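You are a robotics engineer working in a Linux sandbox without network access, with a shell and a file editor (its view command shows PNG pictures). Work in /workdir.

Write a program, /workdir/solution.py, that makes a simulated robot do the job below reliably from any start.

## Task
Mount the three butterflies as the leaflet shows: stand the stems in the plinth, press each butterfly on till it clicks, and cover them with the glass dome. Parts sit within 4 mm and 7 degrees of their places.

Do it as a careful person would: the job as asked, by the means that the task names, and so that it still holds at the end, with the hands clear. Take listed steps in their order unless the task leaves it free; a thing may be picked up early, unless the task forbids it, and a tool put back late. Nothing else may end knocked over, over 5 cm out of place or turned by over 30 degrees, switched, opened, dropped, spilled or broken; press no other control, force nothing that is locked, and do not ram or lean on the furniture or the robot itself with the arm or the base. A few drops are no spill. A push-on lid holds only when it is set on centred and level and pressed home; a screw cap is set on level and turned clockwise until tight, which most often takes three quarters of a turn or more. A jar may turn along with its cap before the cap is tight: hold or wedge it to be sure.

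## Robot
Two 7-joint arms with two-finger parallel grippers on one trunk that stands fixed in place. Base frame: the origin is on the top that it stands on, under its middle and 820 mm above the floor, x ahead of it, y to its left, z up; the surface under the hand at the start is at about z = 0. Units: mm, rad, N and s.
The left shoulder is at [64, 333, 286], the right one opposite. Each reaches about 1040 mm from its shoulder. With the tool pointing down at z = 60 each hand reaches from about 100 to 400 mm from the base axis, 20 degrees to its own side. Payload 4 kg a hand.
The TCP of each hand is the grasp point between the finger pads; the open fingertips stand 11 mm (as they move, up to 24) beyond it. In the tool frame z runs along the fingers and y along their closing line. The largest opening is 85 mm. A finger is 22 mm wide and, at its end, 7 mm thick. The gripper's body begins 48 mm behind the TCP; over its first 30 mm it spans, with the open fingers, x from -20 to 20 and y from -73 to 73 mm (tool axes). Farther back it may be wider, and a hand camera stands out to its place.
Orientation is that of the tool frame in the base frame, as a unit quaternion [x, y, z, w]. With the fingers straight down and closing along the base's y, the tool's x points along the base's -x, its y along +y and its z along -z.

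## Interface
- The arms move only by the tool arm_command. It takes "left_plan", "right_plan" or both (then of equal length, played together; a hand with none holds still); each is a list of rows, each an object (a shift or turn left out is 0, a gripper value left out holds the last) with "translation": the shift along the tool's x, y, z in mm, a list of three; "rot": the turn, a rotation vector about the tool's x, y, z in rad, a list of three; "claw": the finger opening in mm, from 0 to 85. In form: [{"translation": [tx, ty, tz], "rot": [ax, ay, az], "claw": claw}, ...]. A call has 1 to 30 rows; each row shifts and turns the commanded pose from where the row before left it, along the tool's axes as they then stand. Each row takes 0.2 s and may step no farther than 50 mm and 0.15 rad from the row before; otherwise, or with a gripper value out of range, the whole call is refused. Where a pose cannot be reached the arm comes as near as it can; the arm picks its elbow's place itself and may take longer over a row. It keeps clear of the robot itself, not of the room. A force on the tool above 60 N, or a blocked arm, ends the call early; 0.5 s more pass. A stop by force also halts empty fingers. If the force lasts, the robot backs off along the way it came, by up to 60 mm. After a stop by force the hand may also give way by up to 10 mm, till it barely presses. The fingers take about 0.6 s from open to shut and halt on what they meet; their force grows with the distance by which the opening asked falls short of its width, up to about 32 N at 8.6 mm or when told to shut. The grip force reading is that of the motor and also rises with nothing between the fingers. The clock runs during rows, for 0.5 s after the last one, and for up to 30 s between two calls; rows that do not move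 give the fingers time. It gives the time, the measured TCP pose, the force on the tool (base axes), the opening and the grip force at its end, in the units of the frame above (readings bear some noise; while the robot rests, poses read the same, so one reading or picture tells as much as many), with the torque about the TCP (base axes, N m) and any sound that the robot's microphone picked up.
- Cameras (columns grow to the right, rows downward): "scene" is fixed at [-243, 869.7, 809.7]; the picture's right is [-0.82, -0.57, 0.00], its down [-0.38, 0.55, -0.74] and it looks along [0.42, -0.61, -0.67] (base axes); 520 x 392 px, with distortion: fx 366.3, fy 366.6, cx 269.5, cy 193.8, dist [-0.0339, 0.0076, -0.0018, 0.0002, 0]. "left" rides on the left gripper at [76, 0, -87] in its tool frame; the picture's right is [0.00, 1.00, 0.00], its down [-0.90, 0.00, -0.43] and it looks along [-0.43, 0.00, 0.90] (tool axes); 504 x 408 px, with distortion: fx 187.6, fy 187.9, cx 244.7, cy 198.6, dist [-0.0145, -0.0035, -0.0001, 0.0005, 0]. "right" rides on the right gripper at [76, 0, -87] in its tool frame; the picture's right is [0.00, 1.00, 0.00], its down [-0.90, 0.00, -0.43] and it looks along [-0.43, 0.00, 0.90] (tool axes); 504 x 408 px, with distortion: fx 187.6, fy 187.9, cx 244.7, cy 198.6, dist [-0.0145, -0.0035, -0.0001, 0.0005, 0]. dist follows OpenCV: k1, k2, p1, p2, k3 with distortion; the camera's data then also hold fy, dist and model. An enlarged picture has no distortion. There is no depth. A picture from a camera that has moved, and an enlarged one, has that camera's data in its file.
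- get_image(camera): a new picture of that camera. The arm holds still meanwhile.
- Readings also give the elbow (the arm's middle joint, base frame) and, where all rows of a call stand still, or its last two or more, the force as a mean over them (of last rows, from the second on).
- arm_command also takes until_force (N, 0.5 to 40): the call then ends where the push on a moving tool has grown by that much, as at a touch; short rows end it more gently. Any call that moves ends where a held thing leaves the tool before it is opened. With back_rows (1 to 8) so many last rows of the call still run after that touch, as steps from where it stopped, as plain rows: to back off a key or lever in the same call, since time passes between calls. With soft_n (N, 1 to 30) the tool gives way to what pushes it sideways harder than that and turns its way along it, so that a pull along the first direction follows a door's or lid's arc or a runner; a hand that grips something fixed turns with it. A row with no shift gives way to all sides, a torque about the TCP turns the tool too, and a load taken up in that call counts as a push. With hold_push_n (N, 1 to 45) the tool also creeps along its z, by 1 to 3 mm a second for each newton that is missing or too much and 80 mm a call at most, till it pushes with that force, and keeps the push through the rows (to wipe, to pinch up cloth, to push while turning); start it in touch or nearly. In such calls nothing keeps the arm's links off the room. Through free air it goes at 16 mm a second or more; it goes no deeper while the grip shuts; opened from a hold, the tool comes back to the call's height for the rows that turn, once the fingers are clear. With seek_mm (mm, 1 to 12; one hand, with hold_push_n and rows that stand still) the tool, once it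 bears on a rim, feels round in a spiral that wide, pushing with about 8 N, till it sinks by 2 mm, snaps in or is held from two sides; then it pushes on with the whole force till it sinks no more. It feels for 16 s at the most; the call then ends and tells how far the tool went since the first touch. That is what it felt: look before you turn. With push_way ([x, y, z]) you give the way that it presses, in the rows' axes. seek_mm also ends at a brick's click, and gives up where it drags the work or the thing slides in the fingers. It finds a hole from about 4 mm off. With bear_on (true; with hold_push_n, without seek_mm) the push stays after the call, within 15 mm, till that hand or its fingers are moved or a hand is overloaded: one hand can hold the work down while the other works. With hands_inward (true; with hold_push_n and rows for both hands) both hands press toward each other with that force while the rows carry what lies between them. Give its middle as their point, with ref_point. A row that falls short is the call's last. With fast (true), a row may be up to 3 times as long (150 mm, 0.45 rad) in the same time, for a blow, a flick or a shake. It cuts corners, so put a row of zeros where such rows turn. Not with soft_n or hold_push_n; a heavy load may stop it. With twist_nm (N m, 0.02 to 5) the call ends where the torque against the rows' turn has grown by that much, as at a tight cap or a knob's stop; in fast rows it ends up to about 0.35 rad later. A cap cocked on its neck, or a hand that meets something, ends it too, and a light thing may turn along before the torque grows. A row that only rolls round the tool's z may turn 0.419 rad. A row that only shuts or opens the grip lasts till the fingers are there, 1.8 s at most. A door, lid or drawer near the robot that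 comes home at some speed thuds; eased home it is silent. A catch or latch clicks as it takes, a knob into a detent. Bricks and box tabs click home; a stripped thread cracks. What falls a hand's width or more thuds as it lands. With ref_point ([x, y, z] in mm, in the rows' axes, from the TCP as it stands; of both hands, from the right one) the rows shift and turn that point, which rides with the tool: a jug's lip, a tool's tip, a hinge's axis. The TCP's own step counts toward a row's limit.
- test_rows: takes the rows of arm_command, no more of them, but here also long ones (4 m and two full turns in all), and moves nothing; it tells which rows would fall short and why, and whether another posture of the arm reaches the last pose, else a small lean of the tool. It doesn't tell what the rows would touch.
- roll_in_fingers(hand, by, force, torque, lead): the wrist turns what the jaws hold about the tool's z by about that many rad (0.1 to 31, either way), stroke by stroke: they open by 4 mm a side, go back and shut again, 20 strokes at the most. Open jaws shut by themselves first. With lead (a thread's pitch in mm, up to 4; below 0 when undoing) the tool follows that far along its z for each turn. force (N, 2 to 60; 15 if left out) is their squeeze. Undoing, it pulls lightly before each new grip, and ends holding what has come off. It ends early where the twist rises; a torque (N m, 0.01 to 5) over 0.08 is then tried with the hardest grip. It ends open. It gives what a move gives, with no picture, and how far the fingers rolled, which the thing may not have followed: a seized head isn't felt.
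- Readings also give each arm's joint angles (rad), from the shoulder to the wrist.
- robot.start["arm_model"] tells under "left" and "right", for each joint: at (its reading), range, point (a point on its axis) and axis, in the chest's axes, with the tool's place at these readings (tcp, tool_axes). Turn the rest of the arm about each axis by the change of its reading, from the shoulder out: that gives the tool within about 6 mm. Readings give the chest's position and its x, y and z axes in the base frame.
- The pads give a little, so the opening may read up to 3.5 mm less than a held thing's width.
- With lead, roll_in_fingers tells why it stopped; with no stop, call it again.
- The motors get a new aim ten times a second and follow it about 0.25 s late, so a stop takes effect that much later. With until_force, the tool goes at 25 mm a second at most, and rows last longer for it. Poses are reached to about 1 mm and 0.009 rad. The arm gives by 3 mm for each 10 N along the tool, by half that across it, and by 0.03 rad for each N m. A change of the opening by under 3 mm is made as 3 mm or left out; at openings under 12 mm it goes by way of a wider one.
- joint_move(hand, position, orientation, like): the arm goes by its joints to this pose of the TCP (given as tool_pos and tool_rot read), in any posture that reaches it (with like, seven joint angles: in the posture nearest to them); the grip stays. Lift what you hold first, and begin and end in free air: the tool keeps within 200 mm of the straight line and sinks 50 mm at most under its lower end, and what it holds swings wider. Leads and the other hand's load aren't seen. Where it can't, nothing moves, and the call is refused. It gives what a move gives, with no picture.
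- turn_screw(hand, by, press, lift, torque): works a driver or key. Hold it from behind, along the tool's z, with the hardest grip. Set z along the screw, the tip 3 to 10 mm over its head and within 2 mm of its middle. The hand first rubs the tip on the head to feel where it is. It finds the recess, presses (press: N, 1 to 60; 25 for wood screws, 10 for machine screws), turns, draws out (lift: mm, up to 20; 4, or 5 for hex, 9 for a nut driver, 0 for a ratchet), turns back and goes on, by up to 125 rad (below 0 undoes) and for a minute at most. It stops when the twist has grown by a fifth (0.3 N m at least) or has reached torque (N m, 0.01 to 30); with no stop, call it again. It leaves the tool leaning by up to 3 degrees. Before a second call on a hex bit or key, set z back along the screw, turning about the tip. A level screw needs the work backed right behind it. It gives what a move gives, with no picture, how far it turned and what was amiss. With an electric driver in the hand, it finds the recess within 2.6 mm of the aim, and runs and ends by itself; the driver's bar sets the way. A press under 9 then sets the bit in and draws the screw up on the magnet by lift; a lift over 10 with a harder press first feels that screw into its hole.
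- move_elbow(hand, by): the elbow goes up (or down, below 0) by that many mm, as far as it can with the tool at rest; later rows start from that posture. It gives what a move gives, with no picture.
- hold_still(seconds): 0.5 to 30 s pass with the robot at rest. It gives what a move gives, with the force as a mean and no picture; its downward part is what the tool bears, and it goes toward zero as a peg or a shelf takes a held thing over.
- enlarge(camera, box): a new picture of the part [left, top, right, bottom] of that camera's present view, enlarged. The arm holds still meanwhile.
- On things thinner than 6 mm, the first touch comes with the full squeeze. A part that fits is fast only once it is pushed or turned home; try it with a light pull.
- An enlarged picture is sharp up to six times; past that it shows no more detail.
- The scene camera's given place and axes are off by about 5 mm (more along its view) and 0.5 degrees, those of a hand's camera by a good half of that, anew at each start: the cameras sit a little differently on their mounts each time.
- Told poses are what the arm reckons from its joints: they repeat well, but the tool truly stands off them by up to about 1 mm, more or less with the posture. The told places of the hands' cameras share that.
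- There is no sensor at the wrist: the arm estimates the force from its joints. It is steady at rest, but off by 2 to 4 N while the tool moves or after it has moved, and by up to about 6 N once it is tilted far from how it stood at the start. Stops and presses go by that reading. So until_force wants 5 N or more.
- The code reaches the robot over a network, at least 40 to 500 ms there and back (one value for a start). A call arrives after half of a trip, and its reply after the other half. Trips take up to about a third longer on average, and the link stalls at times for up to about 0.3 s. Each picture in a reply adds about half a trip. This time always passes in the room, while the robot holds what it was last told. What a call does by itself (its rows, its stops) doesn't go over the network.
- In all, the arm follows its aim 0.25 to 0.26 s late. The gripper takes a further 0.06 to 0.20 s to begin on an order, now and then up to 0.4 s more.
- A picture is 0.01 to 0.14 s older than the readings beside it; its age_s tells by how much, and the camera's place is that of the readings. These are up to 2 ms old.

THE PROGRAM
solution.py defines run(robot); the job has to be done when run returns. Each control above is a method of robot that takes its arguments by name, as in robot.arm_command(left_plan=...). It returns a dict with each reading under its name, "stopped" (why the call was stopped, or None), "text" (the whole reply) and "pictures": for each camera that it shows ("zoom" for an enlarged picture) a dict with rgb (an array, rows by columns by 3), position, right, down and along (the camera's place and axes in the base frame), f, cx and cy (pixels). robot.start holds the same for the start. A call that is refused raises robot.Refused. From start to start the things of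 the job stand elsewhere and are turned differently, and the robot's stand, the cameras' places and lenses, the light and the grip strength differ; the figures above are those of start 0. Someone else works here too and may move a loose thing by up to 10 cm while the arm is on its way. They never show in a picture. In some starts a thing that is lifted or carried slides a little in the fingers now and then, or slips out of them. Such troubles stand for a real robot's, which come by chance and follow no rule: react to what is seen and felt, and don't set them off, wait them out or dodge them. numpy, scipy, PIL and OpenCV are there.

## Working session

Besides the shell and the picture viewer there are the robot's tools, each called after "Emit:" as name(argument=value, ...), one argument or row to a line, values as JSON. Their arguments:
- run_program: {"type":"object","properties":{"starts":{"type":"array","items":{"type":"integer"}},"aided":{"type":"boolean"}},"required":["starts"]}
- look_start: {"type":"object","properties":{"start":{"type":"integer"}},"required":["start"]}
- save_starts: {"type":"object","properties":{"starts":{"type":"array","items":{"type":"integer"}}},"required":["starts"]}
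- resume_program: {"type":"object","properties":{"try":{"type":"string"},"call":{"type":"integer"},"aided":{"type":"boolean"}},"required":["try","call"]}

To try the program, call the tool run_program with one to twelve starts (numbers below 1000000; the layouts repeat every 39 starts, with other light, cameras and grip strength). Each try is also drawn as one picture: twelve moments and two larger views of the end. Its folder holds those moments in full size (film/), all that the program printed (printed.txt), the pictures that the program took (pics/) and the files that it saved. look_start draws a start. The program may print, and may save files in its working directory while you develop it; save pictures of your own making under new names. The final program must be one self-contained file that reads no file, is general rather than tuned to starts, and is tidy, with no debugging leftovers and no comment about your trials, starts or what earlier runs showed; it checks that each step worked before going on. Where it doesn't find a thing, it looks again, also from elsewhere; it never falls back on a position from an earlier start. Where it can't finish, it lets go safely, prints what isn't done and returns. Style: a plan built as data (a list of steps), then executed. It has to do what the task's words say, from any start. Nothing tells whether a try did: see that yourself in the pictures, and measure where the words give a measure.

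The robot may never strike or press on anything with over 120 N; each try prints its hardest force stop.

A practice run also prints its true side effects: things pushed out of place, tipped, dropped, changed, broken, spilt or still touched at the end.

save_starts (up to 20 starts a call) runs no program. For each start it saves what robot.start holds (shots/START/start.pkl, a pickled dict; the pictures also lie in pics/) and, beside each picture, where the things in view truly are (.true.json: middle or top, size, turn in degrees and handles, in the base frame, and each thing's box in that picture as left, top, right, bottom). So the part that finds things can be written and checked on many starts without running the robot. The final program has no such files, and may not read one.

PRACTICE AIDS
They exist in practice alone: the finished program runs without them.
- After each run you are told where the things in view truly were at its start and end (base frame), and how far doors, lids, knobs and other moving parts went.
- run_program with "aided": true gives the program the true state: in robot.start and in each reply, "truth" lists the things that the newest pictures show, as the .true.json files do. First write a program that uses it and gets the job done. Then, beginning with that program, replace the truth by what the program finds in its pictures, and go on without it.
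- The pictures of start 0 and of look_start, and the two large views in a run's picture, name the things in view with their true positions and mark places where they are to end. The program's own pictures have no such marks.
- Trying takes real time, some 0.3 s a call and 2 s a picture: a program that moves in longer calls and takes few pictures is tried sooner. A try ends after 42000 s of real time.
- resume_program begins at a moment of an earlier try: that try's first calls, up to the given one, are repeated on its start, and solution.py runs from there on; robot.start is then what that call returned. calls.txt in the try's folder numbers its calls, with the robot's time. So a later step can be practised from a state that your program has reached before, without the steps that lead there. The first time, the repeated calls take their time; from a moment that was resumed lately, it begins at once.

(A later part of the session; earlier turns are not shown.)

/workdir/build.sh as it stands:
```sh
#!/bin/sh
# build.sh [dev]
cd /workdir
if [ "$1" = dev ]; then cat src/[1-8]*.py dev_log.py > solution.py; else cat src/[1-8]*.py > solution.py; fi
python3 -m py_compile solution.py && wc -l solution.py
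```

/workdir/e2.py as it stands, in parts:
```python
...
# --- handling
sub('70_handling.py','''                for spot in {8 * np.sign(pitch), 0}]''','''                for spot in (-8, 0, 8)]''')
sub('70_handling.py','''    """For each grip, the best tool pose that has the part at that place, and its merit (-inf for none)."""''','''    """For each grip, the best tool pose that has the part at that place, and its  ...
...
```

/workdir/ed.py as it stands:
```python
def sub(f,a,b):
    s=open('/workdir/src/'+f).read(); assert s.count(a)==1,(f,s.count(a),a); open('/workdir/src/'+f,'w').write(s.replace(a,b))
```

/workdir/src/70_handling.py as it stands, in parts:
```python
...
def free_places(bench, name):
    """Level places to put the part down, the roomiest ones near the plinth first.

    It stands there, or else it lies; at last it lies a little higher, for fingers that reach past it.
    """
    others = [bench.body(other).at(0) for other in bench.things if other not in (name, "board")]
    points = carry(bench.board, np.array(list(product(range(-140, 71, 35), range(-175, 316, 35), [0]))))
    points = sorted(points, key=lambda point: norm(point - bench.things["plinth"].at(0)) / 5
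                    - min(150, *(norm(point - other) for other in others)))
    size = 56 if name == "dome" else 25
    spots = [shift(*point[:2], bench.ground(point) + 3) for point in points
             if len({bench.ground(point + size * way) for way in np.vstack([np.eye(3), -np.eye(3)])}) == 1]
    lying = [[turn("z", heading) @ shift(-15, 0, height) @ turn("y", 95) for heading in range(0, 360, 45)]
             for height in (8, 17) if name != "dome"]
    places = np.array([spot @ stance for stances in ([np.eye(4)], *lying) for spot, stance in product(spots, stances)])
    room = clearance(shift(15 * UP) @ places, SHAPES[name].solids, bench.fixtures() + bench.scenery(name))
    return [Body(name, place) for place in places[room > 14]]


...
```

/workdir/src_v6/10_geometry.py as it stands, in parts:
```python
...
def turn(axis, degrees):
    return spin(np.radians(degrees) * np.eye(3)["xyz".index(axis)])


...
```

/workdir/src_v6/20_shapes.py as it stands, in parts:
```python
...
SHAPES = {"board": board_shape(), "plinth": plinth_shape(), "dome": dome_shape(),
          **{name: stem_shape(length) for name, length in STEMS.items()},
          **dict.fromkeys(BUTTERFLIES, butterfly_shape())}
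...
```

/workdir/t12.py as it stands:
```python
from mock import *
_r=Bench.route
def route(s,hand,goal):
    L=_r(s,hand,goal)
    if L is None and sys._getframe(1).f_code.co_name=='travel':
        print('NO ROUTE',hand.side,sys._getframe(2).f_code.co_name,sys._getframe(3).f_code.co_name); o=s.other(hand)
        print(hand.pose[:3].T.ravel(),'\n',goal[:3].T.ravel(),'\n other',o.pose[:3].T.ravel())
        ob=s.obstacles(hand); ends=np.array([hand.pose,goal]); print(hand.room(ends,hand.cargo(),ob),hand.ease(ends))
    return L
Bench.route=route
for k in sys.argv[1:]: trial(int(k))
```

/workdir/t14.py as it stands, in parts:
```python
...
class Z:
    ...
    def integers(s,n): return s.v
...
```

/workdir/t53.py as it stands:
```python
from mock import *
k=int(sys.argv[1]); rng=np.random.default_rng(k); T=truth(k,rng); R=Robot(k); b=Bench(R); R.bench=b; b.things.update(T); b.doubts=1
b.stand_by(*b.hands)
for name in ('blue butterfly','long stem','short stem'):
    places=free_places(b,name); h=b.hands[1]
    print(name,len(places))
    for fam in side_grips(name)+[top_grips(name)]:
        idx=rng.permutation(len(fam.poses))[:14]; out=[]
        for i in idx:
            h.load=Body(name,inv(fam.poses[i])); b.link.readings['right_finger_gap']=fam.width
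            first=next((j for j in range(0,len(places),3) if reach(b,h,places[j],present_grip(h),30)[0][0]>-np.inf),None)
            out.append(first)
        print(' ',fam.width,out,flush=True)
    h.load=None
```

```bash
cd /workdir; python3 - <<'EOF'
from ed import sub
sub('70_handling.py','''    lying = [[turn("z", heading) @''','''    upright = [turn("z", heading) for heading in np.arange(0, SHAPES[name].symmetry, 45)]
    lying = [[turn("z", heading) @''')
sub('70_handling.py','([np.eye(4)], *lying)','(upright, *lying)')
EOF
sed -i 's/range(0,len(places),3)/range(len(places))/; s/out.append(first)/out.append(first if first is not None else (None,round(float(carry(fam.poses[i],np.vstack([s.skin(5) for s in gripper(fam.width)]))[:,0].max()),1)))/' t53.py; time python3 t53.py 16;  python3 t53.py 8
```

```text
blue butterfly 573
  12.6 [172, 361, 364, 133, 138, 170, 172, 175, 133, 171, 144, 357, 143, 356]
  45.8 [389, (None, 15.0), 390, 170, 344, (None, 9.0), 176, 362, 188, 387, 389, 174, (None, 17.9), 9]
  4.8 [29, 34, 5, 21, 1, 20, 21, 20, (None, 66.3)]
long stem 370
  12.6 [55, 37, 38, 191, 52, 197, 39, 1, 58, 191, 37, 54, 36, 38]
  6.0 [196, 36, 58, 196, 38, 133, 42, 38, 37, 41, 42, 58, 39, 41]
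  6.0 [0, 0, 0, 0, 0, 0, 0, 0, 0]
short stem 554
  12.6 [41, 288, 68, 64, 37, 38, 41, 36, 48, 288, 43, 38, 72, 36]
  6.0 [36, 38, 37, 44, 43, 43, 38, 38, 38, 36, 39, 37, 36, 44]
  6.0 [0, 4, 0, 0, 0, 0, 0, 0, 0]
blue butterfly 564
  12.6 [131, 161, 345, 129, 132, 129, 183, 162, 344, 181, 184, 349, 346, 144]
  45.8 [19, 361, 344, 181, 377, 344, 354, (None, 16.5), 397, 377, 344, 378, 378, (None, 19.3)]
  4.8 [18, 17, 2, 17, 17, 0, 17, 10, 18]
long stem 349
  12.6 [2, 52, 35, 36, 34, 41, 6, 181, 53, 69, 36, 40, 182, 69]
  6.0 [164, 115, 40, 35, 40, 122, 34, 40, 34, 35, 79, 40, 52, 185]
  6.0 [0, 1, 1, 1, 0, 1, 1, 0, 1]
short stem 528
  12.6 [65, 45, 45, 280, 45, 69, 65, 65, 44, 280, 45, 6, 37, 2]
  6.0 [36, 34, 45, 37, 34, 34, 34, 34, 37, 34, 34, 43, 34, 34]
  6.0 [1, 1, 1, 1, 1, 0, 0, 0, 1]
real	1m20.061s
user	1m15.536s
sys	0m0.169s
```

```bash
cd /workdir; ./build.sh; awk 'length>120' solution.py; python3 -c "
import numpy as np
r=np.random.default_rng(5); L=r.permutation(39)
S=[int(l+39*r.integers(6,200)) for l in L]
print(S); print([s%39 for s in S])"; timeout 500 python3 t12.py 0 1 6 10 11 | cut -c1-220
```

```text
1771 solution.py
[6114, 5615, 6062, 236, 516, 4046, 2788, 3516, 7289, 1778, 4230, 2698, 2483, 6330, 1401, 2646, 1142, 1351, 2362, 5523, 4629, 3630, 1510, 6248, 6311, 2002, 694, 2653, 1342, 6313, 4154, 4077, 2432, 4060, 7532, 2004, 6055, 312, 2611]
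[30, 38, 17, 2, 9, 29, 19, 6, 35, 23, 18, 7, 26, 12, 36, 33, 11, 25, 22, 24, 27, 3, 28, 8, 32, 13, 31, 1, 16, 34, 20, 21, 14, 4, 5, 15, 10, 0, 37]
0 [ 275. -250.] r:long(10) l:medium(0) l:short(10) r:yellow(30) r:dome(0) put_down l:orange(4) hand_over r:orange(44) l:blue(20) r:dome(0) OK calls 219 rows 1331 ease -0.06 cpu 43
1 [ 275. -250.] r:long(10) l:medium(0) l:short(0) r:yellow(30) l:orange(20) r:blue(27w) hand_over put_down l:blue(10) hand_over r:blue(48) r:dome(0) OK calls 215 rows 1258 ease 0.04 cpu 60
6 [ 275. -250.] r:long(10) l:medium(0) l:short(0) l:yellow(4w) hand_over r:yellow(48) put_down l:yellow(0) l:orange(20) l:blue(4) hand_over r:blue(48) r:dome(0) OK calls 224 rows 1365 ease 0.02 cpu 46
10 [ 325. -200.] r:long(10) l:medium(0) l:short(0) r:yellow(20) l:orange(20) l:blue(8) hand_over r:blue(35) r:dome(0) OK calls 219 rows 1345 ease 0.03 cpu 103
11 [ 275. -250.] r:long(10) l:medium(10) l:short(0) r:yellow(30) l:orange(20) r:dome(0) put_down l:blue(2) hand_over r:blue(50) r:dome(0) OK calls 221 rows 1302 ease 0.01 cpu 39
```

Emit:
run_program(
  starts=[6114,5615,6062,236,516,4046,2788,3516,7289,1778,4230,2698],
)

```text
start 6114: the program ran to its end; ended at 545 s after 374 calls; force stops 0; side effects: none; picture: runs/035_start6114/film.png
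truly, at the start (base frame, mm): long brass stem middle [315.0, -203.0, 65.0], turned -90.0 degrees; medium brass stem middle [239.0, -203.0, 50.0], turned -90.0 degrees; short brass stem middle [344.0, -101.0, 31.0], turned -127.0 degrees; glass dome middle [245.0, -86.0, 98.0], turned -14.0 degrees; blue enamel butterfly middle [213.0, -421.0, 38.0], turned -90.0 degrees; orange enamel butterfly middle [297.0, -421.0, 38.0], turned -90.0 degrees; yellow enamel butterfly middle [255.0, -421.0, 38.0], turned -90.0 degrees; lavender oil bottle pump middle [349.0, -715.0, 157.0], slid to -0.0 (shut 0.0, open 14.0); wax warmer plug middle [618.0, 50.0, 260.0], turned -90.0 degrees; oil diffuser plug middle [618.0, -640.0, 260.0], turned -90.0 degrees; perfume bottle middle [524.0, -603.0, 510.0], turned -91.0 degrees; oil diffuser lid middle [490.0, -700.0, 108.0], turned to -0.0 degrees (shut 0.0, open 100.0); battery charger plug middle [618.0, -505.0, 260.0], turned -90.0 degrees; perfume bottle middle [539.0, -533.0, 515.0], turned -92.0 degrees; lavender oil bottle middle [355.0, -715.0, 67.0], turned -90.0 degrees; curling wand plug middle [618.0, -440.0, 260.0], turned -90.0 degrees
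truly, at the end (base frame, mm): long brass stem middle [296.0, -307.0, 67.0], turned -90.0 degrees; medium brass stem middle [265.0, -287.0, 52.0], turned -75.0 degrees; short brass stem middle [265.0, -324.0, 37.0], turned 82.0 degrees; glass dome middle [276.0, -306.0, 114.0], turned -15.0 degrees; blue enamel butterfly middle [296.0, -307.0, 131.0], turned -89.0 degrees; orange enamel butterfly middle [265.0, -287.0, 101.0], turned 88.0 degrees; yellow enamel butterfly middle [265.0, -324.0, 71.0], turned -90.0 degrees; lavender oil bottle pump middle [349.0, -715.0, 157.0], slid to -0.0 (shut 0.0, open 14.0); hair dryer switch middle [313.0, 263.0, 48.0], turned to -0.0 degrees (shut 0.0, open 50.0); roller heater lid middle [484.0, 215.0, 102.0], turned to -0.0 degrees (shut 0.0, open 95.0); hair dryer middle [295.0, 230.0, 36.0], turned -90.0 degrees; curling wand switch middle [235.0, -530.0, 44.0], turned to -0.0 degrees (shut 0.0, open 50.0); lavender oil bottle middle [355.0, -715.0, 67.0], turned -90.0 degrees; perfume bottle middle [524.0, -603.0, 510.0], turned -91.0 degrees; curling wand middle [240.0, -630.0, 18.0], turned -90.0 degrees; roller heater switch middle [415.0, 140.0, 28.0], turned to -0.0 degrees (shut 0.0, open 50.0)
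truly, parts that move: lavender oil bottle pump slides from 0 (shut) to 14 (open) mm: -0 at the start, -0 to -0 on the way, -0 at the end; oil diffuser lid turns from 0 (shut) to 100 (open) degrees: -0 at the start, -0 to -0 on the way, -0 at the end; wax heat dial turns from 0 (shut) to 140 (open) degrees: 0 at the start, 0 to 0 on the way, 0 at the end; curling wand switch turns from 0 (shut) to 50 (open) degrees: -0 at the start, -0 to -0 on the way, -0 at the end; ring box lid turns from 0 (shut) to 115 (open) degrees: -0 at the start, -0 to -0 on the way, -0 at the end; nail lamp button slides from 0 (shut) to 3 (open) mm: -0 at the start, -0 to -0 on the way, -0 at the end; roller heater switch turns from 0 (shut) to 50 (open) degrees: -0 at the start, -0 to -0 on the way, -0 at the end; roller heater lid turns from 0 (shut) to 95 (open) degrees: -0 at the start, -0 to -0 on the way, -0 at the end
The butterflies are mounted and covered.

start 5615: the program ran to its end; ended at 724 s after 445 calls; force stops 0; side effects: none; picture: runs/035_start5615/film.png
truly, at the start (base frame, mm): long brass stem middle [315.0, -203.0, 65.0], turned -90.0 degrees; medium brass stem middle [239.0, -203.0, 50.0], turned -90.0 degrees; short brass stem middle [198.0, -162.0, 31.0], turned -145.0 degrees; glass dome middle [206.0, -39.0, 95.0], turned -13.0 degrees; blue enamel butterfly middle [213.0, -421.0, 38.0], turned -90.0 degrees; orange enamel butterfly middle [297.0, -421.0, 38.0], turned -90.0 degrees; yellow enamel butterfly middle [255.0, -421.0, 38.0], turned -90.0 degrees; nail lamp plug middle [618.0, -150.0, 260.0], turned -90.0 degrees; wax warmer plug middle [618.0, 50.0, 260.0], turned -90.0 degrees; curling wand plug middle [618.0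, -440.0, 260.0], turned -90.0 degrees; battery charger plug middle [618.0, -505.0, 260.0], turned -90.0 degrees; toothbrush charger plug middle [618.0, -350.0, 260.0], turned -90.0 degrees; curling wand cord middle [500.0, -446.0, 49.0]; oil diffuser plug middle [618.0, -640.0, 260.0], turned -90.0 degrees; battery charger cord middle [600.0, -489.0, 86.0]; nail lamp cord middle [603.0, -141.0, 81.0]
truly, at the end (base frame, mm): long brass stem middle [297.0, -305.0, 67.0], turned -90.0 degrees; medium brass stem middle [265.0, -288.0, 52.0], turned -120.0 degrees; short brass stem middle [265.0, -324.0, 37.0], turned -175.0 degrees; glass dome middle [276.0, -306.0, 114.0], turned -15.0 degrees; blue enamel butterfly middle [297.0, -305.0, 131.0], turned -90.0 degrees; orange enamel butterfly middle [265.0, -288.0, 101.0], turned 90.0 degrees; yellow enamel butterfly middle [265.0, -324.0, 71.0], turned -90.0 degrees; lavender oil bottle pump middle [349.0, -715.0, 157.0], slid to -0.0 (shut 0.0, open 14.0); hair dryer switch middle [313.0, 263.0, 48.0], turned to -0.0 degrees (shut 0.0, open 50.0); roller heater lid middle [484.0, 215.0, 102.0], turned to -0.0 degrees (shut 0.0, open 95.0); hair dryer middle [295.0, 230.0, 36.0], turned -90.0 degrees; curling wand switch middle [235.0, -530.0, 44.0], turned to -0.0 degrees (shut 0.0, open 50.0); lavender oil bottle middle [355.0, -715.0, 67.0], turned -90.0 degrees; curling wand middle [240.0, -630.0, 18.0], turned -90.0 degrees; roller heater switch middle [415.0, 140.0, 28.0], turned to -0.0 degrees (shut 0.0, open 50.0); oil diffuser lid middle [490.0, -700.0, 108.0], turned to -0.0 degrees (shut 0.0, open 100.0)
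truly, parts that move: nail lamp button slides from 0 (shut) to 3 (open) mm: -0 at the start, -0 to -0 on the way, -0 at the end; lavender oil bottle pump slides from 0 (shut) to 14 (open) mm: -0 at the start, -0 to -0 on the way, -0 at the end; wax heat dial turns from 0 (shut) to 140 (open) degrees: 0 at the start, 0 to 0 on the way, 0 at the end; curling wand switch turns from 0 (shut) to 50 (open) degrees: -0 at the start, -0 to -0 on the way, -0 at the end; oil diffuser lid turns from 0 (shut) to 100 (open) degrees: -0 at the start, -0 to -0 on the way, -0 at the end; roller heater switch turns from 0 (shut) to 50 (open) degrees: -0 at the start, -0 to -0 on the way, -0 at the end; roller heater lid turns from 0 (shut) to 95 (open) degrees: -0 at the start, -0 to -0 on the way, -0 at the end; hair dryer switch turns from 0 (shut) to 50 (open) degrees: -0 at the start, -0 to -0 on the way, -0 at the end
Setback: stopped in row 6 (left hand): the held thing left the tool; the commanded pose is now the measured one
The butterflies are mounted and covered.

start 6062: the program ran to its end; ended at 823 s after 446 calls; force stops 0; side effects: none; picture: runs/035_start6062/film.png
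truly, at the start (base frame, mm): long brass stem middle [315.0, -203.0, 65.0], turned -90.0 degrees; medium brass stem middle [239.0, -203.0, 50.0], turned -90.0 degrees; short brass stem middle [301.0, -55.0, 31.0], turned 7.0 degrees; glass dome middle [206.0, -94.0, 98.0], turned 171.0 degrees; blue enamel butterfly middle [213.0, -421.0, 38.0], turned -90.0 degrees; orange enamel butterfly middle [355.0, -200.0, 13.0], turned 153.0 degrees; yellow enamel butterfly middle [255.0, -421.0, 38.0], turned -90.0 degrees; lavender oil bottle pump middle [349.0, -715.0, 157.0], slid to -0.0 (shut 0.0, open 14.0); oil diffuser lid middle [490.0, -700.0, 108.0], turned to -0.0 degrees (shut 0.0, open 100.0); oil diffuser plug middle [618.0, -640.0, 260.0], turned -90.0 degrees; wax warmer plug middle [618.0, 50.0, 260.0], turned -90.0 degrees; battery charger plug middle [618.0, -505.0, 260.0], turned -90.0 degrees; lavender oil bottle middle [355.0, -715.0, 67.0], turned -90.0 degrees; oil diffuser cord middle [603.0, -629.0, 83.0]; diffuser button middle [418.0, -700.0, 21.0], slid to -0.0 (shut 0.0, open 3.0); oil diffuser middle [487.0, -700.0, 45.0], turned -90.0 degrees
truly, at the end (base frame, mm): long brass stem middle [297.0, -306.0, 67.0], turned -90.0 degrees; medium brass stem middle [265.0, -288.0, 52.0], turned -90.0 degrees; short brass stem middle [264.0, -324.0, 37.0], turned -131.0 degrees; glass dome middle [274.0, -307.0, 114.0], turned 171.0 degrees; blue enamel butterfly middle [297.0, -306.0, 131.0], turned -92.0 degrees; orange enamel butterfly middle [265.0, -288.0, 101.0], turned -91.0 degrees; yellow enamel butterfly middle [264.0, -324.0, 71.0], turned -90.0 degrees; lavender oil bottle pump middle [349.0, -715.0, 157.0], slid to -0.0 (shut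 0.0, open 14.0); hair dryer switch middle [313.0, 263.0, 48.0], turned to -0.0 degrees (shut 0.0, open 50.0); roller heater lid middle [484.0, 215.0, 102.0], turned to -0.0 degrees (shut 0.0, open 95.0); hair dryer middle [295.0, 230.0, 36.0], turned -90.0 degrees; curling wand switch middle [235.0, -530.0, 44.0], turned to -0.0 degrees (shut 0.0, open 50.0); lavender oil bottle middle [355.0, -715.0, 67.0], turned -90.0 degrees; curling wand middle [240.0, -630.0, 18.0], turned -90.0 degrees; roller heater switch middle [415.0, 140.0, 28.0], turned to -0.0 degrees (shut 0.0, open 50.0); oil diffuser lid middle [490.0, -700.0, 108.0], turned to -0.0 degrees (shut 0.0, open 100.0)
truly, parts that move: lavender oil bottle pump slides from 0 (shut) to 14 (open) mm: -0 at the start, -0 to -0 on the way, -0 at the end; oil diffuser lid turns from 0 (shut) to 100 (open) degrees: -0 at the start, -0 to -0 on the way, -0 at the end; diffuser button slides from 0 (shut) to 3 (open) mm: -0 at the start, -0 to -0 on the way, -0 at the end; wax heat dial turns from 0 (shut) to 140 (open) degrees: 0 at the start, 0 to 0 on the way, 0 at the end; curling wand switch turns from 0 (shut) to 50 (open) degrees: -0 at the start, -0 to -0 on the way, -0 at the end; ring box lid turns from 0 (shut) to 115 (open) degrees: -0 at the start, -0 to -0 on the way, -0 at the end; nail lamp button slides from 0 (shut) to 3 (open) mm: -0 at the start, -0 to -0 on the way, -0 at the end; roller heater switch turns from 0 (shut) to 50 (open) degrees: -0 at the start, -0 to -0 on the way, -0 at the end
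The butterflies are mounted and covered.

start 236: the program ran to its end; ended at 1545 s after 875 calls; force stops 0; side effects: none; picture: runs/035_start236/film.png
truly, at the start (base frame, mm): long brass stem middle [315.0, -203.0, 65.0], turned -90.0 degrees; medium brass stem middle [239.0, -203.0, 50.0], turned -90.0 degrees; short brass stem middle [354.0, -208.0, 31.0], turned -144.0 degrees; glass dome middle [292.0, -83.0, 98.0], turned 178.0 degrees; blue enamel butterfly middle [197.0, -405.0, 13.0], turned -98.0 degrees; orange enamel butterfly middle [297.0, -421.0, 38.0], turned -90.0 degrees; yellow enamel butterfly middle [255.0, -421.0, 38.0], turned -90.0 degrees; nail lamp plug middle [618.0, -150.0, 260.0], turned -90.0 degrees; wax warmer plug middle [618.0, 50.0, 260.0], turned -90.0 degrees; make-up lamp switch middle [618.0, -240.0, 375.0], turned to 50.0 degrees (shut 0.0, open 50.0); curling wand plug middle [618.0, -440.0, 260.0], turned -90.0 degrees; battery charger plug middle [618.0, -505.0, 260.0], turned -90.0 degrees; toothbrush charger plug middle [618.0, -350.0, 260.0], turned -90.0 degrees; curling wand cord middle [500.0, -446.0, 49.0]; lavender oil bottle pump middle [349.0, -715.0, 157.0], slid to -0.0 (shut 0.0, open 14.0); oil diffuser plug middle [618.0, -640.0, 260.0], turned -90.0 degrees
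truly, at the end (base frame, mm): long brass stem middle [297.0, -306.0, 67.0], turned -90.0 degrees; medium brass stem middle [265.0, -287.0, 52.0], turned -105.0 degrees; short brass stem middle [265.0, -323.0, 37.0], turned -88.0 degrees; glass dome middle [292.0, -83.0, 98.0], turned 178.0 degrees; blue enamel butterfly middle [434.0, -105.0, 5.0], turned -65.0 degrees; orange enamel butterfly middle [265.0, -287.0, 101.0], turned 89.0 degrees; yellow enamel butterfly middle [265.0, -323.0, 71.0], turned -90.0 degrees; lavender oil bottle pump middle [349.0, -715.0, 157.0], slid to -0.0 (shut 0.0, open 14.0); hair dryer switch middle [313.0, 263.0, 48.0], turned to -0.0 degrees (shut 0.0, open 50.0); roller heater lid middle [484.0, 215.0, 102.0], turned to -0.0 degrees (shut 0.0, open 95.0); hair dryer middle [295.0, 230.0, 36.0], turned -90.0 degrees; curling wand switch middle [235.0, -530.0, 44.0], turned to -0.0 degrees (shut 0.0, open 50.0); lavender oil bottle middle [355.0, -715.0, 67.0], turned -90.0 degrees; curling wand middle [240.0, -630.0, 18.0], turned -90.0 degrees; roller heater switch middle [415.0, 140.0, 28.0], turned to -0.0 degrees (shut 0.0, open 50.0); oil diffuser lid middle [490.0, -700.0, 108.0], turned to -0.0 degrees (shut 0.0, open 100.0)
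truly, parts that move: make-up lamp switch turns from 0 (shut) to 50 (open) degrees: 50 at the start, 50 to 50 on the way, 50 at the end; lavender oil bottle pump slides from 0 (shut) to 14 (open) mm: -0 at the start, -0 to -0 on the way, -0 at the end; wax heat dial turns from 0 (shut) to 140 (open) degrees: 0 at the start, 0 to 0 on the way, 0 at the end; nail lamp button slides from 0 (shut) to 3 (open) mm: -0 at the start, -0 to -0 on the way, -0 at the end; curling wand switch turns from 0 (shut) to 50 (open) degrees: -0 at the start, -0 to -0 on the way, -0 at the end; oil diffuser lid turns from 0 (shut) to 100 (open) degrees: -0 at the start, -0 to -0 on the way, -0 at the end; roller heater switch turns from 0 (shut) to 50 (open) degrees: -0 at the start, -0 to -0 on the way, -0 at the end; roller heater lid turns from 0 (shut) to 95 (open) degrees: -0 at the start, -0 to -0 on the way, -0 at the end
Setback: stopped in row 2 (right hand): the held thing left the tool; the commanded pose is now the measured one
Setback: cannot find the blue butterfly
Setback: neither hand can get at the blue butterfly
Setback: neither hand can get at the blue butterfly
Setback: neither hand can get at the blue butterfly
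Setback: neither hand can get at the blue butterfly
Setback: neither hand can get at the blue butterfly
Setback: neither hand can get at the blue butterfly
Setback: neither hand can get at the blue butterfly
Setback: neither hand can get at the blue butterfly
Setback: neither hand can get at the blue butterfly
Setback: neither hand can get at the blue butterfly
Setback: neither hand can get at the blue butterfly
Setback: neither hand can get at the blue butterfly
Setback: neither hand can get at the blue butterfly
Setback: neither hand can get at the blue butterfly
Setback: neither hand can get at the blue butterfly
Setback: neither hand can get at the blue butterfly
Setback: neither hand can get at the blue butterfly
Setback: neither hand can get at the blue butterfly
Not mounted: blue butterfly, dome

start 516: the program ran to its end; ended at 859 s after 469 calls; force stops 0; side effects: none; picture: runs/035_start516/film.png
truly, at the start (base frame, mm): long brass stem middle [365.0, -203.0, 65.0], turned -90.0 degrees; medium brass stem middle [289.0, -203.0, 50.0], turned -90.0 degrees; short brass stem middle [256.0, -182.0, 31.0], turned 75.0 degrees; glass dome middle [298.0, -74.0, 98.0], turned -166.0 degrees; blue enamel butterfly middle [250.0, -439.0, 14.0], turned -119.0 degrees; orange enamel butterfly middle [347.0, -421.0, 38.0], turned -90.0 degrees; yellow enamel butterfly middle [305.0, -421.0, 38.0], turned -90.0 degrees; lavender oil bottle pump middle [399.0, -715.0, 157.0], slid to -0.0 (shut 0.0, open 14.0); battery charger plug middle [668.0, -505.0, 260.0], turned -90.0 degrees; oil diffuser plug middle [668.0, -640.0, 260.0], turned -90.0 degrees; oil diffuser lid middle [540.0, -700.0, 108.0], turned to -0.0 degrees (shut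 0.0, open 100.0); wax warmer plug middle [668.0, 50.0, 260.0], turned -90.0 degrees; nail lamp plug middle [668.0, -150.0, 260.0], turned -90.0 degrees; curling wand plug middle [668.0, -440.0, 260.0], turned -90.0 degrees; lavender oil bottle middle [405.0, -715.0, 67.0], turned -90.0 degrees; rechargeable cell middle [391.0, -531.0, 8.0], turned -70.0 degrees
truly, at the end (base frame, mm): long brass stem middle [346.0, -306.0, 67.0], turned -90.0 degrees; medium brass stem middle [314.0, -288.0, 52.0], turned -105.0 degrees; short brass stem middle [314.0, -323.0, 37.0], turned 30.0 degrees; glass dome middle [326.0, -307.0, 114.0], turned -165.0 degrees; blue enamel butterfly middle [346.0, -306.0, 131.0], turned 90.0 degrees; orange enamel butterfly middle [314.0, -288.0, 101.0], turned 90.0 degrees; yellow enamel butterfly middle [314.0, -323.0, 71.0], turned -90.0 degrees; lavender oil bottle pump middle [399.0, -715.0, 157.0], slid to -0.0 (shut 0.0, open 14.0); hair dryer switch middle [363.0, 263.0, 48.0], turned to -0.0 degrees (shut 0.0, open 50.0); roller heater lid middle [534.0, 215.0, 102.0], turned to -0.0 degrees (shut 0.0, open 95.0); hair dryer middle [345.0, 230.0, 36.0], turned -90.0 degrees; curling wand switch middle [285.0, -530.0, 44.0], turned to -0.0 degrees (shut 0.0, open 50.0); lavender oil bottle middle [405.0, -715.0, 67.0], turned -90.0 degrees; curling wand middle [290.0, -630.0, 18.0], turned -90.0 degrees; roller heater switch middle [465.0, 140.0, 28.0], turned to -0.0 degrees (shut 0.0, open 50.0); oil diffuser lid middle [540.0, -700.0, 108.0], turned to -0.0 degrees (shut 0.0, open 100.0)
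truly, parts that move: lavender oil bottle pump slides from 0 (shut) to 14 (open) mm: -0 at the start, -0 to -0 on the way, -0 at the end; oil diffuser lid turns from 0 (shut) to 100 (open) degrees: -0 at the start, -0 to -0 on the way, -0 at the end; curling wand switch turns from 0 (shut) to 50 (open) degrees: -0 at the start, -0 to -0 on the way, -0 at the end; wax heat dial turns from 0 (shut) to 140 (open) degrees: 0 at the start, 0 to 0 on the way, 0 at the end; diffuser button slides from 0 (shut) to 3 (open) mm: -0 at the start, -0 to -0 on the way, -0 at the end; nail lamp button slides from 0 (shut) to 3 (open) mm: -0 at the start, -0 to -0 on the way, -0 at the end; roller heater switch turns from 0 (shut) to 50 (open) degrees: -0 at the start, -0 to -0 on the way, -0 at the end; roller heater lid turns from 0 (shut) to 95 (open) degrees: -0 at the start, -0 to -0 on the way, -0 at the end
The butterflies are mounted and covered.

start 4046: the program ran to its end; ended at 630 s after 405 calls; force stops 0; side effects: none; picture: runs/035_start4046/film.png
truly, at the start (base frame, mm): long brass stem middle [315.0, -203.0, 65.0], turned -90.0 degrees; medium brass stem middle [239.0, -203.0, 50.0], turned -90.0 degrees; short brass stem middle [207.0, -171.0, 31.0], turned 74.0 degrees; glass dome middle [233.0, -24.0, 95.0], turned 67.0 degrees; blue enamel butterfly middle [213.0, -421.0, 38.0], turned -90.0 degrees; orange enamel butterfly middle [297.0, -421.0, 38.0], turned -90.0 degrees; yellow enamel butterfly middle [255.0, -421.0, 38.0], turned -90.0 degrees; oil diffuser plug middle [618.0, -640.0, 260.0], turned -90.0 degrees; lavender oil bottle pump middle [349.0, -715.0, 157.0], slid to -0.0 (shut 0.0, open 14.0); oil diffuser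 lid middle [490.0, -700.0, 108.0], turned to -0.0 degrees (shut 0.0, open 100.0); battery charger plug middle [618.0, -505.0, 260.0], turned -90.0 degrees; wax warmer plug middle [618.0, 50.0, 260.0], turned -90.0 degrees; nail lamp plug middle [618.0, -150.0, 260.0], turned -90.0 degrees; oil diffuser cord middle [603.0, -629.0, 83.0]; curling wand plug middle [618.0, -440.0, 260.0], turned -90.0 degrees; lavender oil bottle middle [355.0, -715.0, 67.0], turned -90.0 degrees
truly, at the end (base frame, mm): long brass stem middle [296.0, -305.0, 67.0], turned -90.0 degrees; medium brass stem middle [265.0, -288.0, 52.0], turned -120.0 degrees; short brass stem middle [264.0, -324.0, 37.0], turned 150.0 degrees; glass dome middle [276.0, -306.0, 114.0], turned 67.0 degrees; blue enamel butterfly middle [296.0, -306.0, 131.0], turned -90.0 degrees; orange enamel butterfly middle [265.0, -288.0, 101.0], turned 90.0 degrees; yellow enamel butterfly middle [264.0, -324.0, 71.0], turned -90.0 degrees; lavender oil bottle pump middle [349.0, -715.0, 157.0], slid to -0.0 (shut 0.0, open 14.0); hair dryer switch middle [313.0, 263.0, 48.0], turned to -0.0 degrees (shut 0.0, open 50.0); roller heater lid middle [484.0, 215.0, 102.0], turned to -0.0 degrees (shut 0.0, open 95.0); hair dryer middle [295.0, 230.0, 36.0], turned -90.0 degrees; curling wand switch middle [235.0, -530.0, 44.0], turned to -0.0 degrees (shut 0.0, open 50.0); lavender oil bottle middle [355.0, -715.0, 67.0], turned -90.0 degrees; curling wand middle [240.0, -630.0, 18.0], turned -90.0 degrees; roller heater switch middle [415.0, 140.0, 28.0], turned to -0.0 degrees (shut 0.0, open 50.0); oil diffuser lid middle [490.0, -700.0, 108.0], turned to -0.0 degrees (shut 0.0, open 100.0)
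truly, parts that move: lavender oil bottle pump slides from 0 (shut) to 14 (open) mm: -0 at the start, -0 to -0 on the way, -0 at the end; oil diffuser lid turns from 0 (shut) to 100 (open) degrees: -0 at the start, -0 to -0 on the way, -0 at the end; diffuser button slides from 0 (shut) to 3 (open) mm: -0 at the start, -0 to -0 on the way, -0 at the end; wax heat dial turns from 0 (shut) to 140 (open) degrees: 0 at the start, 0 to 0 on the way, 0 at the end; curling wand switch turns from 0 (shut) to 50 (open) degrees: -0 at the start, -0 to -0 on the way, -0 at the end; ring box lid turns from 0 (shut) to 115 (open) degrees: -0 at the start, -0 to -0 on the way, -0 at the end; nail lamp button slides from 0 (shut) to 3 (open) mm: -0 at the start, -0 to -0 on the way, -0 at the end; roller heater switch turns from 0 (shut) to 50 (open) degrees: -0 at the start, -0 to -0 on the way, -0 at the end
The butterflies are mounted and covered.

start 2788: the program ran to its end; ended at 571 s after 405 calls; force stops 0; side effects: none; picture: runs/035_start2788/film.png
truly, at the start (base frame, mm): long brass stem middle [315.0, -203.0, 65.0], turned -90.0 degrees; medium brass stem middle [239.0, -203.0, 50.0], turned -90.0 degrees; short brass stem middle [348.0, -196.0, 31.0], turned 45.0 degrees; glass dome middle [241.0, -13.0, 94.0], turned -116.0 degrees; blue enamel butterfly middle [213.0, -421.0, 38.0], turned -90.0 degrees; orange enamel butterfly middle [297.0, -421.0, 38.0], turned -90.0 degrees; yellow enamel butterfly middle [255.0, -421.0, 38.0], turned -90.0 degrees; oil diffuser plug middle [618.0, -640.0, 260.0], turned -90.0 degrees; lavender oil bottle pump middle [349.0, -715.0, 157.0], slid to -0.0 (shut 0.0, open 14.0); nail lamp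 plug middle [618.0, -150.0, 260.0], turned -90.0 degrees; oil diffuser lid middle [490.0, -700.0, 108.0], turned to -0.0 degrees (shut 0.0, open 100.0); battery charger plug middle [618.0, -505.0, 260.0], turned -90.0 degrees; wax warmer plug middle [618.0, 50.0, 260.0], turned -90.0 degrees; perfume bottle middle [524.0, -603.0, 510.0], turned -91.0 degrees; make-up lamp switch middle [618.0, -240.0, 375.0], turned to 50.0 degrees (shut 0.0, open 50.0); curling wand plug middle [618.0, -440.0, 260.0], turned -90.0 degrees
truly, at the end (base frame, mm): long brass stem middle [296.0, -306.0, 67.0], turned -90.0 degrees; medium brass stem middle [265.0, -287.0, 52.0], turned -120.0 degrees; short brass stem middle [265.0, -324.0, 37.0], turned 121.0 degrees; glass dome middle [275.0, -306.0, 114.0], turned -115.0 degrees; blue enamel butterfly middle [296.0, -306.0, 131.0], turned -90.0 degrees; orange enamel butterfly middle [265.0, -287.0, 101.0], turned 90.0 degrees; yellow enamel butterfly middle [265.0, -323.0, 71.0], turned -90.0 degrees; lavender oil bottle pump middle [349.0, -715.0, 157.0], slid to -0.0 (shut 0.0, open 14.0); hair dryer switch middle [313.0, 263.0, 48.0], turned to -0.0 degrees (shut 0.0, open 50.0); roller heater lid middle [484.0, 215.0, 102.0], turned to -0.0 degrees (shut 0.0, open 95.0); hair dryer middle [295.0, 230.0, 36.0], turned -90.0 degrees; curling wand switch middle [235.0, -530.0, 44.0], turned to -0.0 degrees (shut 0.0, open 50.0); lavender oil bottle middle [355.0, -715.0, 67.0], turned -90.0 degrees; curling wand middle [240.0, -630.0, 18.0], turned -90.0 degrees; roller heater switch middle [415.0, 140.0, 28.0], turned to -0.0 degrees (shut 0.0, open 50.0); oil diffuser lid middle [490.0, -700.0, 108.0], turned to -0.0 degrees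 (shut 0.0, open 100.0)
truly, parts that move: lavender oil bottle pump slides from 0 (shut) to 14 (open) mm: -0 at the start, -0 to -0 on the way, -0 at the end; oil diffuser lid turns from 0 (shut) to 100 (open) degrees: -0 at the start, -0 to -0 on the way, -0 at the end; make-up lamp switch turns from 0 (shut) to 50 (open) degrees: 50 at the start, 50 to 50 on the way, 50 at the end; wax heat dial turns from 0 (shut) to 140 (open) degrees: 0 at the start, 0 to 0 on the way, 0 at the end; curling wand switch turns from 0 (shut) to 50 (open) degrees: -0 at the start, -0 to -0 on the way, -0 at the end; ring box lid turns from 0 (shut) to 115 (open) degrees: -0 at the start, -0 to -0 on the way, -0 at the end; nail lamp button slides from 0 (shut) to 3 (open) mm: -0 at the start, -0 to -0 on the way, -0 at the end; roller heater switch turns from 0 (shut) to 50 (open) degrees: -0 at the start, -0 to -0 on the way, -0 at the end
The butterflies are mounted and covered.

start 3516: the program ran to its end; ended at 428 s after 300 calls; force stops 0; side effects: none; picture: runs/035_start3516/film.png
truly, at the start (base frame, mm): long brass stem middle [315.0, -203.0, 65.0], turned -90.0 degrees; medium brass stem middle [239.0, -203.0, 50.0], turned -90.0 degrees; short brass stem middle [346.0, -54.0, 31.0], turned -60.0 degrees; glass dome middle [217.0, -62.0, 96.0], turned 45.0 degrees; blue enamel butterfly middle [363.0, -174.0, 10.0], turned -82.0 degrees; orange enamel butterfly middle [297.0, -421.0, 38.0], turned -90.0 degrees; yellow enamel butterfly middle [188.0, -334.0, 11.0], turned 96.0 degrees; toothbrush charger plug middle [618.0, -350.0, 260.0], turned -90.0 degrees; curling wand plug middle [618.0, -440.0, 260.0], turned -90.0 degrees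; battery charger plug middle [618.0, -505.0, 260.0], turned -90.0 degrees; nail lamp plug middle [618.0, -150.0, 260.0], turned -90.0 degrees; wax warmer plug middle [618.0, 50.0, 260.0], turned -90.0 degrees; nail lamp button middle [505.0, -275.0, 109.0], slid to -0.0 (shut 0.0, open 3.0); make-up lamp switch middle [618.0, -240.0, 375.0], turned to 50.0 degrees (shut 0.0, open 50.0); wax heat dial middle [387.0, -10.0, 40.0], turned to 0.0 degrees (shut 0.0, open 140.0); curling wand cord middle [500.0, -446.0, 49.0]
truly, at the end (base frame, mm): long brass stem middle [315.0, -203.0, 65.0], turned -90.0 degrees; medium brass stem middle [239.0, -203.0, 50.0], turned -90.0 degrees; short brass stem middle [346.0, -54.0, 31.0], turned -60.0 degrees; glass dome middle [217.0, -62.0, 96.0], turned 45.0 degrees; blue enamel butterfly middle [363.0, -174.0, 10.0], turned -82.0 degrees; orange enamel butterfly middle [297.0, -421.0, 38.0], turned -90.0 degrees; yellow enamel butterfly middle [188.0, -334.0, 11.0], turned 96.0 degrees; curling wand switch middle [235.0, -530.0, 44.0], turned to -0.0 degrees (shut 0.0, open 50.0); hair dryer switch middle [313.0, 263.0, 48.0], turned to -0.0 degrees (shut 0.0, open 50.0); roller heater lid middle [484.0, 215.0, 102.0], turned to -0.0 degrees (shut 0.0, open 95.0); hair dryer middle [295.0, 230.0, 36.0], turned -90.0 degrees; lavender oil bottle pump middle [349.0, -715.0, 157.0], slid to -0.0 (shut 0.0, open 14.0); rechargeable cell middle [341.0, -531.0, 8.0], turned -70.0 degrees; curling wand plug middle [618.0, -440.0, 260.0], turned -90.0 degrees; roller heater switch middle [415.0, 140.0, 28.0], turned to -0.0 degrees (shut 0.0, open 50.0); display plinth middle [275.0, -306.0, 21.0], turned -90.0 degrees
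truly, parts that move: nail lamp button slides from 0 (shut) to 3 (open) mm: -0 at the start, -0 to -0 on the way, -0 at the end; make-up lamp switch turns from 0 (shut) to 50 (open) degrees: 50 at the start, 50 to 50 on the way, 50 at the end; wax heat dial turns from 0 (shut) to 140 (open) degrees: 0 at the start, 0 to 0 on the way, 0 at the end; roller heater lid turns from 0 (shut) to 95 (open) degrees: -0 at the start, -0 to -0 on the way, -0 at the end; hair dryer switch turns from 0 (shut) to 50 (open) degrees: -0 at the start, -0 to -0 on the way, -0 at the end; roller heater switch turns from 0 (shut) to 50 (open) degrees: -0 at the start, -0 to -0 on the way, -0 at the end; curling wand switch turns from 0 (shut) to 50 (open) degrees: -0 at the start, -0 to -0 on the way, -0 at the end; lavender oil bottle pump slides from 0 (shut) to 14 (open) mm: -0 at the start, -0 to -0 on the way, -0 at the end
Setback: the right arm has fallen short
Setback: the right arm has fallen short
Setback: the right arm has fallen short
Setback: the right arm has fallen short
Setback: the right arm has fallen short
Setback: the right arm has fallen short
Setback: the right arm has fallen short
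Setback: the right arm has fallen short
Setback: the right arm has fallen short
Setback: the right arm has fallen short
Setback: the right arm has fallen short
Setback: the right arm has fallen short
Setback: the right arm has fallen short
Setback: the right arm has fallen short
Setback: the right arm has fallen short
Setback: the right arm has fallen short
Setback: the right arm has fallen short
Setback: the right arm has fallen short
Setback: the right arm has fallen short
Setback: the right arm has fallen short
Not mounted: long stem, medium stem, short stem, yellow butterfly, orange butterfly, blue butterfly, dome

start 7289: the program ran to its end; ended at 844 s after 479 calls; force stops 0; side effects: none; picture: runs/035_start7289/film.png
truly, at the start (base frame, mm): long brass stem middle [315.0, -203.0, 65.0], turned -90.0 degrees; medium brass stem middle [239.0, -203.0, 50.0], turned -90.0 degrees; short brass stem middle [303.0, -33.0, 23.0], turned -100.0 degrees; glass dome middle [275.0, -112.0, 98.0], turned -90.0 degrees; blue enamel butterfly middle [185.0, -186.0, 10.0], turned 102.0 degrees; orange enamel butterfly middle [297.0, -421.0, 38.0], turned -90.0 degrees; yellow enamel butterfly middle [184.0, -336.0, 10.0], turned 108.0 degrees; perfume bottle middle [524.0, -603.0, 510.0], turned -91.0 degrees; wax warmer plug middle [618.0, 50.0, 260.0], turned -90.0 degrees; nail lamp plug middle [618.0, -150.0, 260.0], turned -90.0 degrees; perfume bottle middle [539.0, -533.0, 515.0], turned -92.0 degrees; perfume bottle middle [530.0, -658.0, 521.0], turned -89.0 degrees; perfume bottle middle [543.0, -466.0, 517.0], turned -98.0 degrees; lavender oil bottle pump middle [349.0, -715.0, 157.0], slid to -0.0 (shut 0.0, open 14.0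); battery charger plug middle [618.0, -505.0, 260.0], turned -90.0 degrees; oil diffuser plug middle [618.0, -640.0, 260.0], turned -90.0 degrees
truly, at the end (base frame, mm): long brass stem middle [297.0, -305.0, 67.0], turned -75.0 degrees; medium brass stem middle [265.0, -288.0, 52.0], turned -30.0 degrees; short brass stem middle [265.0, -324.0, 37.0], turned 124.0 degrees; glass dome middle [276.0, -306.0, 114.0], turned -91.0 degrees; blue enamel butterfly middle [297.0, -305.0, 131.0], turned -91.0 degrees; orange enamel butterfly middle [265.0, -288.0, 101.0], turned -90.0 degrees; yellow enamel butterfly middle [265.0, -324.0, 71.0], turned -90.0 degrees; lavender oil bottle pump middle [349.0, -715.0, 157.0], slid to -0.0 (shut 0.0, open 14.0); hair dryer switch middle [313.0, 263.0, 48.0], turned to -0.0 degrees (shut 0.0, open 50.0); roller heater lid middle [484.0, 215.0, 102.0], turned to -0.0 degrees (shut 0.0, open 95.0); hair dryer middle [295.0, 230.0, 36.0], turned -90.0 degrees; curling wand switch middle [235.0, -530.0, 44.0], turned to -0.0 degrees (shut 0.0, open 50.0); lavender oil bottle middle [355.0, -715.0, 67.0], turned -90.0 degrees; perfume bottle middle [524.0, -603.0, 510.0], turned -91.0 degrees; curling wand middle [240.0, -630.0, 18.0], turned -90.0 degrees; roller heater switch middle [415.0, 140.0, 28.0], turned to -0.0 degrees (shut 0.0, open 50.0)
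truly, parts that move: lavender oil bottle pump slides from 0 (shut) to 14 (open) mm: -0 at the start, -0 to -0 on the way, -0 at the end; wax heat dial turns from 0 (shut) to 140 (open) degrees: 0 at the start, 0 to 0 on the way, 0 at the end; ring box lid turns from 0 (shut) to 115 (open) degrees: -0 at the start, -0 to -0 on the way, -0 at the end; curling wand switch turns from 0 (shut) to 50 (open) degrees: -0 at the start, -0 to -0 on the way, -0 at the end; nail lamp button slides from 0 (shut) to 3 (open) mm: -0 at the start, -0 to -0 on the way, -0 at the end; roller heater switch turns from 0 (shut) to 50 (open) degrees: -0 at the start, -0 to -0 on the way, -0 at the end; roller heater lid turns from 0 (shut) to 95 (open) degrees: -0 at the start, -0 to -0 on the way, -0 at the end; hair dryer switch turns from 0 (shut) to 50 (open) degrees: -0 at the start, -0 to -0 on the way, -0 at the end
The butterflies are mounted and covered.

start 1778: the program ran to its end; ended at 822 s after 445 calls; force stops 0; side effects: none; picture: runs/035_start1778/film.png
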